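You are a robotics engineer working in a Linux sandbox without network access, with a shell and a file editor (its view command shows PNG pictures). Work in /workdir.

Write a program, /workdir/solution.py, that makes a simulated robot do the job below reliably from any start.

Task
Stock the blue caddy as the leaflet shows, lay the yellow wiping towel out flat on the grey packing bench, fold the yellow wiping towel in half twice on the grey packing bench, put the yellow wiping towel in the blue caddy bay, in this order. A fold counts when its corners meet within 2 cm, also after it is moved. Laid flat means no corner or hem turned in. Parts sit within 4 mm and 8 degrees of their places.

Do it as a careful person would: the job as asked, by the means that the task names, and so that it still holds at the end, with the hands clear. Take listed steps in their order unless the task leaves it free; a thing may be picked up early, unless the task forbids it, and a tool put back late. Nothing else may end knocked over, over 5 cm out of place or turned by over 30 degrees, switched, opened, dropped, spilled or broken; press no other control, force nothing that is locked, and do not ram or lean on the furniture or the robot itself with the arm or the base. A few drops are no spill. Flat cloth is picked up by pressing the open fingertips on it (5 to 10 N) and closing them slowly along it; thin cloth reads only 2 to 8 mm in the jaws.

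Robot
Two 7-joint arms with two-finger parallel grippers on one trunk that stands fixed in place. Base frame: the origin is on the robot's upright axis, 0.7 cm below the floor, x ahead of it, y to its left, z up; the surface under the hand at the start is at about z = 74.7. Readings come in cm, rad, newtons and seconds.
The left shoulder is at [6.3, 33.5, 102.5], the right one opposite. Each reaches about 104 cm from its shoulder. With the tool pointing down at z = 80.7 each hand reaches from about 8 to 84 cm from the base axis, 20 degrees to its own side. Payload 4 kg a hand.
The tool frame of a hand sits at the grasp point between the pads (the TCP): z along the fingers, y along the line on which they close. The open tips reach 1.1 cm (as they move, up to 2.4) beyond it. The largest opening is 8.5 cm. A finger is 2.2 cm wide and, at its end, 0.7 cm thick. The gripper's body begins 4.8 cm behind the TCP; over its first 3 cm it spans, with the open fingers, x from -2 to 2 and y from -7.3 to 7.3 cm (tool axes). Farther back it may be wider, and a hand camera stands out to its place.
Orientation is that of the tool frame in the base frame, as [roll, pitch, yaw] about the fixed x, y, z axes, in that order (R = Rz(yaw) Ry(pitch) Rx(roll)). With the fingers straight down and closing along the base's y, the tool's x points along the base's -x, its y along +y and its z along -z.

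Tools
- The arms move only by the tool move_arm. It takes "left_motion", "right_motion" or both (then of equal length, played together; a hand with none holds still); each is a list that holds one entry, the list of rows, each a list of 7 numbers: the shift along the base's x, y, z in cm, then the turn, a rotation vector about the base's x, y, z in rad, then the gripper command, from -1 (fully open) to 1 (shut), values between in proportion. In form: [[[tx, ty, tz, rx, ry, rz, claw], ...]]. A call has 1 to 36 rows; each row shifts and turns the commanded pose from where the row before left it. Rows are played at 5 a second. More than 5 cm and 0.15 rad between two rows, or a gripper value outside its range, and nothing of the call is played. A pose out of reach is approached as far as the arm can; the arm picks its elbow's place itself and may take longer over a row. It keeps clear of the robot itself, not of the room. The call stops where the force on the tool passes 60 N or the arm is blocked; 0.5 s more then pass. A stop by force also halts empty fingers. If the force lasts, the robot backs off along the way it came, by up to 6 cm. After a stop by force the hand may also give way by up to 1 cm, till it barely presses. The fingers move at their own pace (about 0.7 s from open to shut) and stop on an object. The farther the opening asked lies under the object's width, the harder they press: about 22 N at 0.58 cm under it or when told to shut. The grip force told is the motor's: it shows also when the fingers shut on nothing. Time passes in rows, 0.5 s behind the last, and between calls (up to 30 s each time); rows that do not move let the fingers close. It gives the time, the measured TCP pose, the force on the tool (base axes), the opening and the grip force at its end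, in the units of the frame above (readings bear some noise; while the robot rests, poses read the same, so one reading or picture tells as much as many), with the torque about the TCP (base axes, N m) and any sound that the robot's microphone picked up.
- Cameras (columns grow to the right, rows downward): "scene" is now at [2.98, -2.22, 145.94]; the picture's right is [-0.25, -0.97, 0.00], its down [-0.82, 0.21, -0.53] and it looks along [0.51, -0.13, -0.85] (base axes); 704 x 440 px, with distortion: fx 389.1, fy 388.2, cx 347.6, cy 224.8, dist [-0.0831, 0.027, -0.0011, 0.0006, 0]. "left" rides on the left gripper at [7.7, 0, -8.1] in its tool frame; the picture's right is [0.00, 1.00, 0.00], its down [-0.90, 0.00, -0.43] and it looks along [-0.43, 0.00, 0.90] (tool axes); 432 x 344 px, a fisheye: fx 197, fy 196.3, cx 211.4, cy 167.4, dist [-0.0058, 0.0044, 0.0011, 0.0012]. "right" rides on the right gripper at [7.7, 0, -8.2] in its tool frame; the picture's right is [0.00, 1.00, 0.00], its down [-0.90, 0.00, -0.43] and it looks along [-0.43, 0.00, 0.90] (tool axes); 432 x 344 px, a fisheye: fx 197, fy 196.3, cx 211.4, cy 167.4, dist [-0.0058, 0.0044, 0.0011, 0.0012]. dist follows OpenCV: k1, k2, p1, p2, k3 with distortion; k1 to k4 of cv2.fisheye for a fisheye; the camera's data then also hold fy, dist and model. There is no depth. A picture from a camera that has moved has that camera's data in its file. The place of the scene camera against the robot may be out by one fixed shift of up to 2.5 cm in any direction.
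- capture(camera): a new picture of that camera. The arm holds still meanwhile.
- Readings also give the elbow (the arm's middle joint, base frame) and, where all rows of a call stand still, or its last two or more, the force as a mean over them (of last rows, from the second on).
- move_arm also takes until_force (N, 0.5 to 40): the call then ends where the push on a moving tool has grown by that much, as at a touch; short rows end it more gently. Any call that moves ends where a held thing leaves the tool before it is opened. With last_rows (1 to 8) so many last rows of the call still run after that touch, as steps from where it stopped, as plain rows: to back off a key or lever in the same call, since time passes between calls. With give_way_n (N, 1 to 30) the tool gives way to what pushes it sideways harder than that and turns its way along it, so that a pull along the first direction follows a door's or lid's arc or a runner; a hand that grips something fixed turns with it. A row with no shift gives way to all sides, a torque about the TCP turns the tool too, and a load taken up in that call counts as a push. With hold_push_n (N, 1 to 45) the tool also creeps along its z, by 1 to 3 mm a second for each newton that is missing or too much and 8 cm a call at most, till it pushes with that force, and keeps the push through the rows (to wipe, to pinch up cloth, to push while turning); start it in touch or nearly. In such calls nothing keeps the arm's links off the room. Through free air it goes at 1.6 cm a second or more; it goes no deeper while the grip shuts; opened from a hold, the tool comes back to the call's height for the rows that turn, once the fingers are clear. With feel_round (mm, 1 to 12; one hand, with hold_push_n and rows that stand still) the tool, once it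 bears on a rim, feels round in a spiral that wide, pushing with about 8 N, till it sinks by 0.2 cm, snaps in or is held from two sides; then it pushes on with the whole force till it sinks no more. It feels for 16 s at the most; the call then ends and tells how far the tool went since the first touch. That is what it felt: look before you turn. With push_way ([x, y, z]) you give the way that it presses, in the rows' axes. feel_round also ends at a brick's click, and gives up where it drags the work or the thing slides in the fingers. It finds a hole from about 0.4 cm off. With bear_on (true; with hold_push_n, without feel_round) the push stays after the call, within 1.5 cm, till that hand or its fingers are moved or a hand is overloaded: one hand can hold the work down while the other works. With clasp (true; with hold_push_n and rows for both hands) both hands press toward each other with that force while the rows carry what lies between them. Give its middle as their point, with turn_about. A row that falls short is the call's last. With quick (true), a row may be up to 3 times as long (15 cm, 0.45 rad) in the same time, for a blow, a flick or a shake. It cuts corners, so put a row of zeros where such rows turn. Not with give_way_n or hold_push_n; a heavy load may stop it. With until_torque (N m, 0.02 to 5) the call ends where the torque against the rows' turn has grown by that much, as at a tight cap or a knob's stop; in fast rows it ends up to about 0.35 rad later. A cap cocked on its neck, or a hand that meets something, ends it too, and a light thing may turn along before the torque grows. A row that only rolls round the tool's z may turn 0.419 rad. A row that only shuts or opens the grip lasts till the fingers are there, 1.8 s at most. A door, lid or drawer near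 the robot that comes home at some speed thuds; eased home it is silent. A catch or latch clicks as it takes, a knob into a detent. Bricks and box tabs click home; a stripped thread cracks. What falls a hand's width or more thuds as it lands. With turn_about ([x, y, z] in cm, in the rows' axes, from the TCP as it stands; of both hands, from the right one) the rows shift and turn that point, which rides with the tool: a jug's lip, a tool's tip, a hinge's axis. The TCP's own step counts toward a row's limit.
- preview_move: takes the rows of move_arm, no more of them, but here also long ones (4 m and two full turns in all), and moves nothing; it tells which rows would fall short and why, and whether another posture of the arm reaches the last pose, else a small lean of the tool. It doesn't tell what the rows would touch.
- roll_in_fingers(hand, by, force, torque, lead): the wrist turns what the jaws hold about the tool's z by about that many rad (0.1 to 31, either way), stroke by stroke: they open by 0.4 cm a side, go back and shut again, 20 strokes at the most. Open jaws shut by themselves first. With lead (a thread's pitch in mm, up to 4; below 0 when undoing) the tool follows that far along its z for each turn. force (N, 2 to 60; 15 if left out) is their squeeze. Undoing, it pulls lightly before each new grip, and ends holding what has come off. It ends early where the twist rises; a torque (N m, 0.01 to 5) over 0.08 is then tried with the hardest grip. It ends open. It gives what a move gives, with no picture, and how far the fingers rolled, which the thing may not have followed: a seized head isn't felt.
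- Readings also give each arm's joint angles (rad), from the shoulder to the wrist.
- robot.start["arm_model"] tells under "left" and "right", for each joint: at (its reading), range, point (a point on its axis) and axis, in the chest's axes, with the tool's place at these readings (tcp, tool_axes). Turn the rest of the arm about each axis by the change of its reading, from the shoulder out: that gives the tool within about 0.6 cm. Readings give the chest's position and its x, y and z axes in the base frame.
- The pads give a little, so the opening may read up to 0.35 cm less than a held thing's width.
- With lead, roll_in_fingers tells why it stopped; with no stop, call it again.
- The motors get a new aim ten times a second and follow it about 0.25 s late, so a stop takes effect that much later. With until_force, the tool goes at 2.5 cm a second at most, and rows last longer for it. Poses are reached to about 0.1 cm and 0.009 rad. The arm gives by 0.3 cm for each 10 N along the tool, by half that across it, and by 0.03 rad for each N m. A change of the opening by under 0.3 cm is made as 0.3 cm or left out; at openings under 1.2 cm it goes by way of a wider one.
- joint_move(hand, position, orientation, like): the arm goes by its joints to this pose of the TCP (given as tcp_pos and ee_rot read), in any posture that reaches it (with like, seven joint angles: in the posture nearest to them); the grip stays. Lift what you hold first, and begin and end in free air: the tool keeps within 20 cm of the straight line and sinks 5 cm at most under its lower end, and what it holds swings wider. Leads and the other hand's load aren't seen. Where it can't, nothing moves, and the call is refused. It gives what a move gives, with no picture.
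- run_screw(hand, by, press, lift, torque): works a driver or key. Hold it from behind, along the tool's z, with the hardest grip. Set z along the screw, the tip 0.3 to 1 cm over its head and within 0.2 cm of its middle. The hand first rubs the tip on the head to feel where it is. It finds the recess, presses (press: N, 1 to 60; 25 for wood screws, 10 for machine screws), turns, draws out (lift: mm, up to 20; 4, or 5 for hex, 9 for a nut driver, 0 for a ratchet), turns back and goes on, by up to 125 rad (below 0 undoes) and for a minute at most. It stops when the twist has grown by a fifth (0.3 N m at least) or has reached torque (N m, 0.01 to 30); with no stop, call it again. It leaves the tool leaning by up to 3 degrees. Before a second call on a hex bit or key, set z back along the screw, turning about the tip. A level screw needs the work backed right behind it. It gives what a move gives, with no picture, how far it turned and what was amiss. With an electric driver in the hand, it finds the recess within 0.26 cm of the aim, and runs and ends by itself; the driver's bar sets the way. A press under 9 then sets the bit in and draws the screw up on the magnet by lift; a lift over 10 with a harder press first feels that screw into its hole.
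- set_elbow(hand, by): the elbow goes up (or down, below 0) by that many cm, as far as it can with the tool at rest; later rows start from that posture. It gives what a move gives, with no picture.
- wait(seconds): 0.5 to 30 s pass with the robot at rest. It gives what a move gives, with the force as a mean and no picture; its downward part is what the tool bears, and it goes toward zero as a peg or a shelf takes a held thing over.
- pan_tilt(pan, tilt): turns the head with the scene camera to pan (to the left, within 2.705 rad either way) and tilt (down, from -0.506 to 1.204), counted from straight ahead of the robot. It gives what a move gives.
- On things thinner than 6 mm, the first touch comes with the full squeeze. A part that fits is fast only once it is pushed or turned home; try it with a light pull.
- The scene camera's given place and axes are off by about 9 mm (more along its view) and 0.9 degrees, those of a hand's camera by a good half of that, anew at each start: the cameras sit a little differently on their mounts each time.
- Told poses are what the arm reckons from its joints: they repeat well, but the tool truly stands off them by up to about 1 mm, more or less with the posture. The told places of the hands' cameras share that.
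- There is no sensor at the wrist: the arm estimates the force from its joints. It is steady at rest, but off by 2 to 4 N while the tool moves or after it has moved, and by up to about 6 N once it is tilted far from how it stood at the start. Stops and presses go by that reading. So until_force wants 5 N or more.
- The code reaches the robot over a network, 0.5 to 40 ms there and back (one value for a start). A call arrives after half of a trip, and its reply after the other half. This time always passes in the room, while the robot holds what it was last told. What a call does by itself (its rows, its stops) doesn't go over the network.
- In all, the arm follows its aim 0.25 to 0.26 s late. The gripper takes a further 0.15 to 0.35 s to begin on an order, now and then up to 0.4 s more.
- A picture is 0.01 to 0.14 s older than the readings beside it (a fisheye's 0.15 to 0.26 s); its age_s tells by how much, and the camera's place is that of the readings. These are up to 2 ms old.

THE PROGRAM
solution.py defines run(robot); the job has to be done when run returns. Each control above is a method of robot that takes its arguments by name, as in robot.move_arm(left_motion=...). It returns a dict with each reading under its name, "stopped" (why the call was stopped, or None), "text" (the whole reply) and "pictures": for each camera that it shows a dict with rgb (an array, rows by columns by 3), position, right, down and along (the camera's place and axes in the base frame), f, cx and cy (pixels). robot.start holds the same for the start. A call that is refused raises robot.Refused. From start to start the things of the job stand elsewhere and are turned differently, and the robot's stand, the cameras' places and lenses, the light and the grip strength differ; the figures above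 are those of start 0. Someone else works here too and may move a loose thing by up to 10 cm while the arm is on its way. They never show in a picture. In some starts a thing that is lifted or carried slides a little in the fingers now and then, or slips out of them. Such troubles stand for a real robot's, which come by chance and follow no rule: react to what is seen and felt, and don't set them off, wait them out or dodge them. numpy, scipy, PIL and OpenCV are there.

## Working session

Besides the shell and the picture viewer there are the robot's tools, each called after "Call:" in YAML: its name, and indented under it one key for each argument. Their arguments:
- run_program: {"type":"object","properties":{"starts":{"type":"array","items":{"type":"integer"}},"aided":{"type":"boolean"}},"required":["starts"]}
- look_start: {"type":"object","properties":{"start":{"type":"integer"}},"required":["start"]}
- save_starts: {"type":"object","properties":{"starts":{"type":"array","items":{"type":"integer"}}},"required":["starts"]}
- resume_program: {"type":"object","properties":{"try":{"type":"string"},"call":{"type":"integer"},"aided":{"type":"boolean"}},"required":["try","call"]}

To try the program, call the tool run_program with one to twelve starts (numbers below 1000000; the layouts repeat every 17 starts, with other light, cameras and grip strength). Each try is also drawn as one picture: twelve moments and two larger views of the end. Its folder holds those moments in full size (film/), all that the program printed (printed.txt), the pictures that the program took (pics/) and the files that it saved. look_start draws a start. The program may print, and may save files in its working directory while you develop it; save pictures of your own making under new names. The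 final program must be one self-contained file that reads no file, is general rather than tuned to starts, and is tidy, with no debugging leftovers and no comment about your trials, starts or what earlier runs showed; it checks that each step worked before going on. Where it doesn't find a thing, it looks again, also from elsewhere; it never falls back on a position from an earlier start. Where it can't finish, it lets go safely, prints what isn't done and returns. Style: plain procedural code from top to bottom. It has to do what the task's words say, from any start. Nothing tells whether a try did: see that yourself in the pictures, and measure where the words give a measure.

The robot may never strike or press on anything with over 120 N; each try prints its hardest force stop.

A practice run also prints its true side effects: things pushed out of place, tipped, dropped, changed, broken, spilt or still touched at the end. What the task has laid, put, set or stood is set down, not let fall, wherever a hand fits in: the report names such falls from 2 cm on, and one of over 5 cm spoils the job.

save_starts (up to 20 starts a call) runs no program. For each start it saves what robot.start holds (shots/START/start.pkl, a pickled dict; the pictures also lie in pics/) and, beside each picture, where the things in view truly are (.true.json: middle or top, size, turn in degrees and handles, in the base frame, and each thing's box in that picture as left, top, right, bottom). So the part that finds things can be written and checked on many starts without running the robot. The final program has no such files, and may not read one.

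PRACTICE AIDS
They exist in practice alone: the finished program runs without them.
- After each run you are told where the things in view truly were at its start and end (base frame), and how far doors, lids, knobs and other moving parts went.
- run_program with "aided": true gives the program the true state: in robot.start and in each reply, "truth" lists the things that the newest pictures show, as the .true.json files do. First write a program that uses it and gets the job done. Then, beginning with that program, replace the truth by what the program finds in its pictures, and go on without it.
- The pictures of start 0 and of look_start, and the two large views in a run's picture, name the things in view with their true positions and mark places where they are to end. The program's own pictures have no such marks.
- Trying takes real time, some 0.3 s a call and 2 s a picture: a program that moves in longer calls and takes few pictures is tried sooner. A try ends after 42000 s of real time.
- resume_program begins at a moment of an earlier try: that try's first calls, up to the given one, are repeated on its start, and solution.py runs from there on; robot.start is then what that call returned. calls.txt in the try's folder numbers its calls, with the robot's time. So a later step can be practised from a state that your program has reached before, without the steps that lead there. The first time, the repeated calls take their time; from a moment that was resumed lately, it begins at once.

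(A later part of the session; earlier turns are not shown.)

```bash
cd /workdir && wc -l src/*.py dev/*.py && grep RES runs/056_start19/log.txt
```

```text
   148 src/p1_head.py
   312 src/p2_arm.py
   186 src/p3_cam.py
   250 src/p4_room.py
   228 src/p5_items.py
   269 src/p6_stock.py
   119 src/p7_towel.py
   230 src/p8a_handle.py
   145 src/p8b_lay.py
    73 src/p8c_fold.py
    12 src/p9_run.py
    63 dev/base0.py
    13 dev/cl.py
     3 dev/common.py
    12 dev/d1.py
     4 dev/d2.py
     4 dev/d3.py
    10 dev/d4.py
     9 dev/d5.py
     3 dev/d6.py
    14 dev/d7.py
     9 dev/d8.py
    26 dev/d9.py
    21 dev/e1.py
    10 dev/e10.py
    13 dev/e11.py
     6 dev/e12.py
    14 dev/e13.py
     6 dev/e14.py
    24 dev/e15.py
    17 dev/e2.py
    17 dev/e3.py
    17 dev/e4.py
    19 dev/e5.py
    16 dev/e6.py
    20 dev/e7.py
    28 dev/e8.py
     9 dev/e9.py
     6 dev/ed.py
    36 dev/fit_caddy_geometry.py
    65 dev/harness.py
    11 dev/hv.py
    54 dev/kin0.py
   117 dev/lib0.py
    16 dev/mont.py
    48 dev/off.py
    13 dev/ov.py
   246 dev/p7_old.py
   173 dev/p8_old.py
   101 dev/p8c_midfold.py
     4 dev/prep.py
    21 dev/pv.py
    10 dev/raw.py
    14 dev/sum.py
    14 dev/tops.py
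    13 dev/tp.py
    87 dev/traces.py
     5 dev/tt.py
    11 dev/tv.py
  3444 total
RES ('055_start19',175),dict(stroke=[(0,2.5,2),(-1,2.6,4,1),(-3.5,3,7,1),(-1,2.8,7,1),(1,2.55,7,1),(3,2.4,6,1),(5,2.35,6,1),(7,2.35,6,1)])
RES f1 far (-0.3 0.7) near (0.0 0.9)
RES pinch l 0.91 r 0.84
RES laid[3, 4] L1(17.1 -21.4) x(-0.3 -6.7 -8.1) y(0.6 0.5 -0.6) z(0.4 0.8 2.2 1.8) GAP 8.1
RES a-1.0[6, 7] L1(17.1 -21.2) x(-0.3 -6.9 -8.2) y(0.6 0.1 -1.0) z(0.4 0.9 3.2 2.5) GAP 8.3
RES a-3.5[9, 10] L1(17.1 -21.2) x(-0.2 -4.4 -6.0) y(0.7 0.4 -0.5) z(0.4 0.9 4.3 5.1) GAP 6.0
RES a-1.0[12, 13] L1(17.1 -21.2) x(-0.2 -0.8 -1.6) y(0.7 0.8 -0.1) z(0.4 0.9 3.4 3.7) GAP 1.6
RES a1.0[15, 16] L1(17.2 -21.1) x(-0.3 -0.1 -1.4) y(0.6 0.7 0.1) z(0.4 0.9 2.0 2.3) GAP 1.4
RES a3.0[18, 19] L1(17.2 -21.1) x(-0.3 -0.1 -1.4) y(0.6 0.7 0.1) z(0.4 0.9 2.0 2.3) GAP 1.4
RES a5.0[21, 22] L1(17.2 -21.2) x(-0.3 0.0 -1.4) y(0.7 0.8 0.1) z(0.4 1.0 1.8 2.2) GAP 1.6
RES a7.0[24, 25] L1(17.2 -21.1) x(-0.3 -0.1 -1.4) y(0.6 0.7 0.1) z(0.4 0.9 2.0 2.3) GAP 1.4
RES f2 x(-0.3 -0.1 -1.4) y(0.6 0.7 0.1) z(0.4 0.9 2.0 2.3) GAP 1.4
```

```bash
cd /workdir && cat src/p1_head.py src/p2_arm.py
```

```text
"""Stock the call-out caddy, then lay out, fold and stow the yellow towel.

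Lengths are in cm, angles in rad unless a name says degrees.  All planning is
done in the bench frame, which is measured anew at every start: its origin is
on the bench top under the caddy's middle, x runs from the bay to the holes,
y to the left and z up.
"""
import contextlib
import itertools
import re

import cv2
import numpy as np
from scipy.spatial.transform import Rotation

HANDS = ("left", "right")
UP = np.array([0.0, 0.0, 1.0])
WIDEST = 8.5
NOMINAL_BENCH_HEIGHT = 74.2

# The caddy in its own axes: half size, heights, and where the insert begins.
CADDY_HALF = (16.5, 11.1)
CADDY_FLOOR, INSERT_TOP, CADDY_RIM, INSERT_FRONT, BAY_MIDDLE = 0.5, 3.13, 3.6, 5.17, -5.6
STAND_HALF, STAND_TOP = (15.5, 7.2), 1.9

# The leaflet's steps in order: each part and its hole (x, y, radius seen from above).
HOLES = {
    "hydrometer": (13.15, 2.19, 1.08),
    "water bottle": (13.15, 7.55, 2.47),
    "grease tub": (13.15, -7.9, 2.3),
    "soda bottle": (13.15, -2.7, 2.1),
    "minus adapter": (7.56, 2.6, 1.58),
    "plus adapter": (7.56, 7.6, 1.14),
    "fuse tube": (7.56, -7.9, 1.39),
    "brush": (7.56, -2.7, 1.6),
}

# All parts are round: (height, radius, colour of the face that ends there), from the foot up.
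PROFILES = {
    "hydrometer": [(0, 0.98, "white"), (4.6, 0.98, "white"), (5.8, 0.97, "green"), (7.0, 0.97, "yellow"),
                   (8.2, 0.98, "red"), (10.1, 1.0, "white"), (10.1, 1.12, "red"), (11.9, 1.81, "red"),
                   (13.75, 1.39, "red"), (14.4, 0, "red")],
    "water bottle": [(0, 2.38, "white"), (10.25, 2.42, "white"), (11.8, 1.16, "white"), (13.42, 1.17, "blue"),
                     (13.42, 0, "blue")],
    "grease tub": [(0, 2.06, "green"), (5.33, 2.21, "green"), (5.33, 0, "green")],
    "soda bottle": [(0, 1.92, "yellow"), (8.1, 1.97, "yellow"), (9.83, 1.13, "yellow"), (11.4, 1.16, "black"),
                    (11.4, 0, "black")],
    "minus adapter": [(0, 1.0, "black"), (2.97, 1.06, "black"), (2.97, 0.88, "black"), (4.75, 0.8, "brass"),
                      (4.75, 0, "brass")],
    "plus adapter": [(0, 1.0, "red"), (2.97, 1.07, "red"), (2.97, 0.88, "red"), (4.77, 0.81, "brass"),
                     (4.77, 0, "brass")],
    "fuse tube": [(0, 1.16, "orange"), (6.64, 1.31, "orange"), (6.64, 0, "orange")],
    "brush": [(0, 1.44, "steel"), (4.0, 1.48, "steel"), (4.0, 1.38, "steel"), (8.0, 1.32, "steel"),
              (8.6, 1.02, "steel"), (8.6, 0, "steel")],
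}

# Colours as the shares of red and green (each with its spread) and a range of
# brightness, where the room's grey has the brightness 1.
COLOURS = {
    "red": (0.59, 0.09, 0.22, 0.04, 0.25, 3.0),
    "orange": (0.56, 0.055, 0.305, 0.022, 0.3, 3.0),
    "brass": (0.495, 0.045, 0.37, 0.02, 0.3, 3.0),
    "yellow": (0.475, 0.05, 0.4, 0.025, 0.4, 3.0),
    "towel": (0.52, 0.085, 0.385, 0.035, 0.12, 3.0),
    "green": (0.27, 0.06, 0.47, 0.06, 0.2, 3.0),
    "blue": (0.19, 0.055, 0.3, 0.04, 0.3, 3.0),
    "wood": (0.42, 0.035, 0.338, 0.02, 0.4, 3.0),
    "black": (0.34, 0.08, 0.333, 0.05, 0.0, 0.4),
    "white": (0.333, 0.035, 0.333, 0.025, 0.7, 3.0),
    "steel": (0.337, 0.07, 0.333, 0.03, 0.35, 3.0),
    "insert": (0.33, 0.03, 0.333, 0.02, 0.3, 0.8),
}

# What has been measured so far; filled in by run().
S = {}


class Trouble(Exception):
    """A step did not work out."""


class Slip(Trouble):
    """The fingers lost what they held."""


class NoWay(Trouble):
    """No way was found to do a step, so it was not begun."""


# ---------------------------------------------------------------- geometry

def vec(*values):
    return np.array(values, float)


def length(v):
    return np.sqrt(np.sum(np.square(v), -1))


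def unit(v):
    v = np.asarray(v)
    return v / (length(v)[..., None] + 1e-9)


def turn(rotation_vector):
    return cv2.Rodrigues(np.asarray(rotation_vector, float))[0]


def turn_of(matrix):
    return Rotation.from_matrix(matrix).as_rotvec()


def yawed(angle):
    return turn(UP * angle)


def wrapped(angle):
    return (angle + np.pi) % (2 * np.pi) - np.pi


def heading(v):
    return np.arctan2(v[1], v[0])


def tool_down(yaw_degrees, lean_degrees=0.0):
    """Tool orientation with level jaws.  At yaw 0 the camera is on the -x side;
    a positive lean tips the wrist toward the camera's side."""
    lean = turn([0.0, -np.radians(lean_degrees), 0.0])
    return yawed(np.radians(yaw_degrees)) @ lean @ np.diag([-1.0, 1.0, -1.0])


def circle(count):
    angles = np.arange(count) * 2 * np.pi / count
    return np.c_[np.cos(angles), np.sin(angles)]


def grid(*axes):
    return np.stack(np.meshgrid(*axes, indexing="ij"), -1).astype(float)


def to_base(p):
    return S["origin"] + p @ S["axes"].T


def to_bench(p):
    return (np.asarray(p, float) - S["origin"]) @ S["axes"]


# -------------------------------------------------------------------- arms

FINGER_BLOCKS = 9
ARM_RADIUS, AMPLE_ROOM = 6.5, 3.0
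TALLEST, CLEAR_HEIGHT = 15.0, 21.0
SWIVELS = (0.0, 0.4, -0.4, 0.8, -0.8, 1.2, -1.2)
CHEST_FRONT, MAST, MAST_ROOM = 11.0, (-12.0, 0.0), 16.0
WRIST_LENGTH, WRIST_REACH, PAD = 31.0, 71.0, 1.1

# The hand as balls (x, y, z in tool axes, radius), for keeping the arms apart.
HAND_BALLS = np.array([(0, 2.3, -0.5, 1.8), (0, -2.3, -0.5, 1.8), (0, 4, -5, 2.4), (0, -4, -5, 2.4), (0, 4, -8.5, 2.8),
                       (0, -4, -8.5, 2.8), (0, 0, -8, 3), (0, 0, -13, 4.2), (0, 0, -19, 4.4), (0, 0, -25, 5),
                       (8.4, 0, -10, 2.8), (6, 2.5, -16, 3.3), (6, -2.5, -16, 3.3), (-4.4, 0, -11, 2.3)])


def prism(half_width, outline, middle=0.0):
    """Corners of a block with the given (y, z) outline, in tool axes."""
    return np.array([(middle + s * half_width, y, z) for s in (-1, 1) for y, z in outline])


def oblong(half_width, low, high):
    return [(-half_width, low), (half_width, low), (half_width, high), (-half_width, high)]


def tip_reach(width):
    """How far the fingertips reach beyond the TCP at an opening."""
    return np.sqrt(5.715 ** 2 - (width / 2 - 0.6) ** 2) - 3.3


def hand_blocks(width):
    """The hand as convex blocks; the first FINGER_BLOCKS show in its own camera."""
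    w, tip = width / 2, tip_reach(width)
    knuckle = (6.3 + 0.28 * w - 0.025 * w * w, -6.6 - 0.72 * w)
    blocks = []
    for s in (-1, 1):
        for half_width, outline in (
                (1.1, [(w, tip), (w + 0.75, tip), (w + 1.3, tip - 1.2), (w + 1.3, tip - 4.5), (w, tip - 4.5)]),
                (1.4, [(w + 0.3, tip - 4.1), (w + 3.1, tip - 4.7), (w + 3.2, tip - 5.8), (w + 0.3, tip - 5.6)]),
                (1.5, [(w + 1.9, tip - 5.2), (w + 3.2, tip - 4.9), knuckle, (3.6, -9.0)]),
                (2.0, [(w + 0.1, tip - 4.4), (w + 1.4, tip - 4.6), (2.2, -8.2), (0.5, -7.8)])):
            blocks.append(prism(half_width, [(s * y, z) for y, z in outline]))
    blocks.append(prism(1.9, [(-2.2, -5.2), (2.2, -5.2), (4.2, -8.6), (3.8, -11.0), (-3.8, -11.0), (-4.2, -8.6)]))
    blocks.append(prism(1.7, oblong(1.6, -12.0, -8.2), 8.4))
    blocks.append(prism(1.8, oblong(1.2, -13.2, -10.8), 5.3))
    blocks.append(prism(1.3, oblong(1.8, -12.8, -8.8), -4.4))
    blocks.append(prism(2.5, oblong(4.8, -18.0, -14.2), 6.0))
    for radius, low, high in ((3.9, -16.0, -10.6), (4.2, -26.0, -16.0), (6.0, -36.0, -26.0)):
        blocks.append(np.array([(radius * x, radius * y, z) for z in (low, high) for x, y in circle(10)]))
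    return blocks


def hand_cloud(width):
    """Points all over the hand, in tool axes."""
    key = round(2 * width)
    if key not in S["clouds"]:
        blocks = hand_blocks(key / 2)
        t = np.linspace(0, 1, 7)[:, None, None, None]
        points = np.vstack(blocks + [(t * b[:, None] + (1 - t) * b[None]).reshape(-1, 3) for b in blocks])
        cell = np.select([points[:, 2] > -2.5, points[:, 2] > -14], [0.7, 1.3], 2.6)[:, None]
        kept = np.unique(np.c_[np.floor(points / cell), cell], axis=0, return_index=True)[1]
        S["clouds"][key] = points[kept]
    return S["clouds"][key]


def pose(hand):
    reading = S["reading"]
    R = Rotation.from_euler("xyz", reading[hand + "_ee_rot"]).as_matrix()
    return to_bench(reading[hand + "_tcp_pos"]), S["axes"].T @ R


def opening(hand):
    return S["reading"][hand + "_grip_width"]


def joint_angles(hand):
    return np.array(S["reading"][hand + "_joint angles"], float)


def shoulder(hand):
    return arm_frames(hand, joint_angles(hand))[2][1]


def tip_pose(hand, point, R):
    """The tool pose with the shut fingertips' lowest edge at a point, tipped toward the shoulder if it is too far."""
    root = shoulder(hand)
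    about = unit(np.cross(UP, root - point))
    for angle in np.arange(0, 1.5, 0.04):
        tilted = turn(about * angle) @ R
        p = point - tip_reach(0.0) * tilted[:, 2] + PAD * abs(tilted[2, 0]) * UP
        if length(p - WRIST_LENGTH * tilted[:, 2] - root) < WRIST_REACH:
            break
    return p, tilted


def arm_frames(hand, q):
    """The TCP's pose and the joints' places and axes at the joint angles q."""
    model = S["arms"][hand]
    R, t, joints, axes = S["axes"].T, to_bench(S["reading"]["chest position"]), [], []
    for point, axis, angle in zip(model["point"], model["axis"], q - model["at"]):
        joints.append(R @ point + t)
        axes.append(R @ axis)
        step = turn(axis * angle)
        R, t = R @ step, t + R @ (point - step @ point)
    return R @ model["tcp"] + t, R @ model["tool_axes"].T, np.array(joints), np.array(axes)


def solve_arm(hand, q, p, R, free=(0, 1, 2, 3, 4, 5, 6)):
    """Joint angles near q for a pose, or None."""
    q, free = np.array(q, float), list(free)
    for _ in range(25):
        at, axes_now, joints, axes = arm_frames(hand, q)
        error = np.r_[(p - at) / 40, cv2.Rodrigues(R @ axes_now.T)[0][:, 0]]
        if length(error) < 0.002:
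            return q
        slopes = np.vstack([np.cross(axes, at - joints).T / 40, axes.T])[:, free]
        step = slopes.T @ np.linalg.solve(slopes @ slopes.T + 0.002 * np.eye(6), error)
        q[free] += step / max(1, np.abs(step).max() / 0.5)
    return None


def posture(hand, p, R, swivel):
    """Elbow-up joint angles for a pose, with the third joint at swivel, or None."""
    model = S["arms"][hand]
    wrist = to_base(p - WRIST_LENGTH * R[:, 2]) - model["point"][1]
    q = vec(heading(wrist) * np.sign(model["axis"][0, 2]), 0.5, 0, 1.5, 0, 1.1, 0)
    _, axes_now, _, axes = arm_frames(hand, q)
    q[6] = heading(R[:, 0] @ axes_now) * np.sign(axes[6] @ axes_now[:, 2])
    for angle in (0.0, swivel):
        q[2] = angle
        q = solve_arm(hand, q, p, R, (0, 1, 3, 4, 5, 6))
        if q is None:
            return None
    return wrapped(q)


def arm_ease(hand, q):
    """The arm's room in cm: from the wall, the bench, the chest and (scaled) from its joints' ends."""
    if q is None:
        return -np.inf
    joints = arm_frames(hand, q)[2]
    low, high = S["arms"][hand]["range"].T
    return min(S["wall"] - joints[3:5, 1].max() - ARM_RADIUS, joints[3:5, 2].min() - TALLEST - ARM_RADIUS,
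               to_base(joints[5])[0] - CHEST_FRONT - ARM_RADIUS, length(to_base(joints[3])[:2] - MAST) - MAST_ROOM,
               25 * np.minimum(q - low, high - q).min() - 1, 15 * (q[3] - 0.4), 20 * (abs(q[5]) - 0.15))


def arm_balls(hand, q):
    """Hand and arm as balls (x, y, z, radius)."""
    p, R, joints, _ = arm_frames(hand, q)
    return np.r_[np.c_[p + HAND_BALLS[:, :3] @ R.T, HAND_BALLS[:, 3]],
                 np.c_[np.linspace(joints[[1, 3]], joints[[3, 5]], 7).reshape(-1, 3), [ARM_RADIUS] * 14]]


def other_arm(hand):
    other = HANDS[hand == "left"]
    return arm_balls(other, joint_angles(other))


def ball_room(first, second):
    """The least gap between two sets of balls, or between two series of such sets."""
    first, second = np.asarray(first)[..., :, None, :], np.asarray(second)[..., None, :, :]
    return np.min(length(first[..., :3] - second[..., :3]) - first[..., 3] - second[..., 3])


def between(start, end, step=4.0, turn_step=0.13):
    """Evenly spaced poses on the straight way from one pose to another."""
    shift, rotation = end[0] - start[0], turn_of(end[1] @ start[1].T)
    count = int(max(length(shift) / step, length(rotation) / turn_step)) + 1
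    return [(start[0] + shift * k / count, turn(rotation * k / count) @ start[1]) for k in range(1, count + 1)]


def path_ease(hand, q, poses, balls=None):
    """The least room that the arm has, also from some balls, on straight ways through the poses, beginning at q."""
    least = arm_ease(hand, q)
    for start, end in zip(poses, poses[1:]):
        for p, R in between(start, end, 6.0, 0.25):
            if least < 0:
                return least
            q = solve_arm(hand, q, p, R)
            least = min(least, arm_ease(hand, q))
            if balls is not None and q is not None:
                least = min(least, ball_room(arm_balls(hand, q), balls))
    return least


def best_posture(hand, poses):
    """Joint angles at the first pose from which the arm can go through all, and its room."""
    best = None, -np.inf
    for swivel in SWIVELS:
        q = posture(hand, *poses[0][:2], swivel)
        best = max(best, (q, path_ease(hand, q, poses)), key=lambda option: option[1])
        if best[1] > AMPLE_ROOM + 1:
            break
    return best


def command(name, **arguments):
    robot = S["robot"]
    try:
        S["reading"] = getattr(robot, name)(**arguments)
    except robot.Refused as refusal:
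        raise NoWay(f"{name} was refused: {refusal}") from None
    return S["reading"]["stopped"]


def raise_elbows():
    """Bring the elbows up, where they are least in the way, while the hands stay put."""
    for hand in HANDS:
        if abs(joint_angles(hand)[2]) > 0.3 and arm_ease(hand, posture(hand, *pose(hand), 0.0)) > 0:
            with contextlib.suppress(NoWay):
                command("set_elbow", hand=hand, by=25)


def play(steps, tries, **options):
    """Play poses (position, orientation, opening) as rows; returns whether the move ended at a touch."""
    rows = {hand: [] for hand in steps}
    for hand, poses in steps.items():
        for start, (p, R, width) in zip([pose(hand)] + poses, poses):
            change = np.ravel([p - start[0], turn_of(R @ start[1].T)] @ S["axes"].T)
            rows[hand].append(np.r_[change, 1 - 2 * width / WIDEST].round(6).tolist())
    for first in range(0, len(rows[hand]), 36):
        stopped = command("move_arm", **{h + "_motion": [rows[h][first:first + 36]] for h in steps}, **options)
        short = re.search(r"out of reach.*?row (\d+)", S["reading"]["text"])
        if stopped and "as much as was asked" in stopped:
            return True
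        if stopped:
            raise (Slip if "left the tool" in stopped else Trouble)(f"a move was stopped: {stopped}")
        if short and not tries:
            raise Trouble("a pose was out of reach")
        if short:
            raise_elbows()
            return glide({h: steps[h][first + int(short[1]) - 1:] for h in steps}, 4.5, tries=tries - 1, **options)
    if any(length(pose(hand)[0] - steps[hand][-1][0]) > 1.5 for hand in steps):
        raise Trouble("a hand fell short")
    return False


def glide(paths, step=4.0, rest=0, tries=2, **options):
    """Move hands on straight lines through waypoints (position, orientation[, opening]).

    With until_force, returns whether the move ended at a touch.
    """
    at, steps = {hand: pose(hand) for hand in paths}, {hand: [] for hand in paths}
    for waypoints in zip(*paths.values()):
        count = max(len(between(at[hand], goal, step)) for hand, goal in zip(paths, waypoints))
        shares = np.cumsum(np.r_[0.3, 0.7, np.ones(count - 2), 0.7, 0.3] if count > 2 else np.ones(count)) / count
        for hand, goal in zip(paths, waypoints):
            (p, R), at[hand] = at[hand], goal[:2]
            S["jaws"][hand] = width = goal[2] if len(goal) > 2 else S["jaws"][hand]
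            steps[hand] += [(p + k * (goal[0] - p), turn(k * turn_of(goal[1] @ R.T)) @ R, width) for k in shares]
    return play({hand: poses + poses[-1:] * rest for hand, poses in steps.items()}, tries, **options)


def shift_hand(hand, by, step=4.0, **options):
    p, R = pose(hand)
    return glide({hand: [(p + by, R)]}, step, **options)


def set_jaws(hands, *widths):
    glide({hand: [(*pose(hand), width) for width in widths] for hand in hands}, rest=1)


def hand_room(poses, width=WIDEST):
    """The least distance between the hand and its surroundings over some poses."""
    return min(room_distance(p + hand_cloud(width) @ R.T).min() for p, R in poses)


def swing_room(hand, start, end):
    """The least room that hand and arm have on an even move of all joints."""
    way = np.linspace(start, end, int(np.abs(end - start).max() / 0.12) + 3)[1:-1]
    return min(hand_room([arm_frames(hand, q)[:2] for q in way], opening(hand)),
               min(S["wall"] - ARM_RADIUS - arm_frames(hand, q)[2][3, 1] for q in way))


def swing(hand, q, p, R):
    angles = Rotation.from_matrix(S["axes"] @ R).as_euler("xyz")
    stopped = command("joint_move", hand=hand, position=to_base(p).tolist(), orientation=angles.tolist(),
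                      like=q.tolist())
    if stopped:
        raise Trouble(f"a move was stopped: {stopped}")


def travel(hand, poses, twist=np.inf):
    """Take an empty hand through free air to the first pose, in a posture that suits all of them.

    The present posture is kept if it serves and its third joint is within twist of the best one's.
    """
    here, goal = pose(hand), poses[0][:2]
    q, ease = best_posture(hand, poses)
    if ease < 0:
        raise Trouble(f"the {hand} hand cannot reach {np.round(goal[0])}")
    needed = min(hand_room([here, goal], opening(hand)) - 0.3, 1.5)
    if (abs(joint_angles(hand)[2] - q[2]) < twist
            and path_ease(hand, joint_angles(hand), [here] + poses) >= min(ease, AMPLE_ROOM) - 0.5
            and path_ease(hand, joint_angles(hand), [here, goal], other_arm(hand)) > 0
            and hand_room(between(here, goal), opening(hand)) > needed):
        glide({hand: [goal]}, rest=1)
        return
    if swing_room(hand, joint_angles(hand), q) >= min(needed, ease):
        with contextlib.suppress(NoWay):
            swing(hand, q, *goal)
            return
    detour = tip_pose(hand, vec(-4, 0 if hand == "left" else -35, 30), tool_down(150))
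    swing(hand, best_posture(hand, [detour])[0], *detour)
    swing(hand, q, *goal)


def rise(hand, height=CLEAR_HEIGHT):
    if pose(hand)[0][2] < height - 0.5:
        shift_hand(hand, UP * (height - pose(hand)[0][2]))
```

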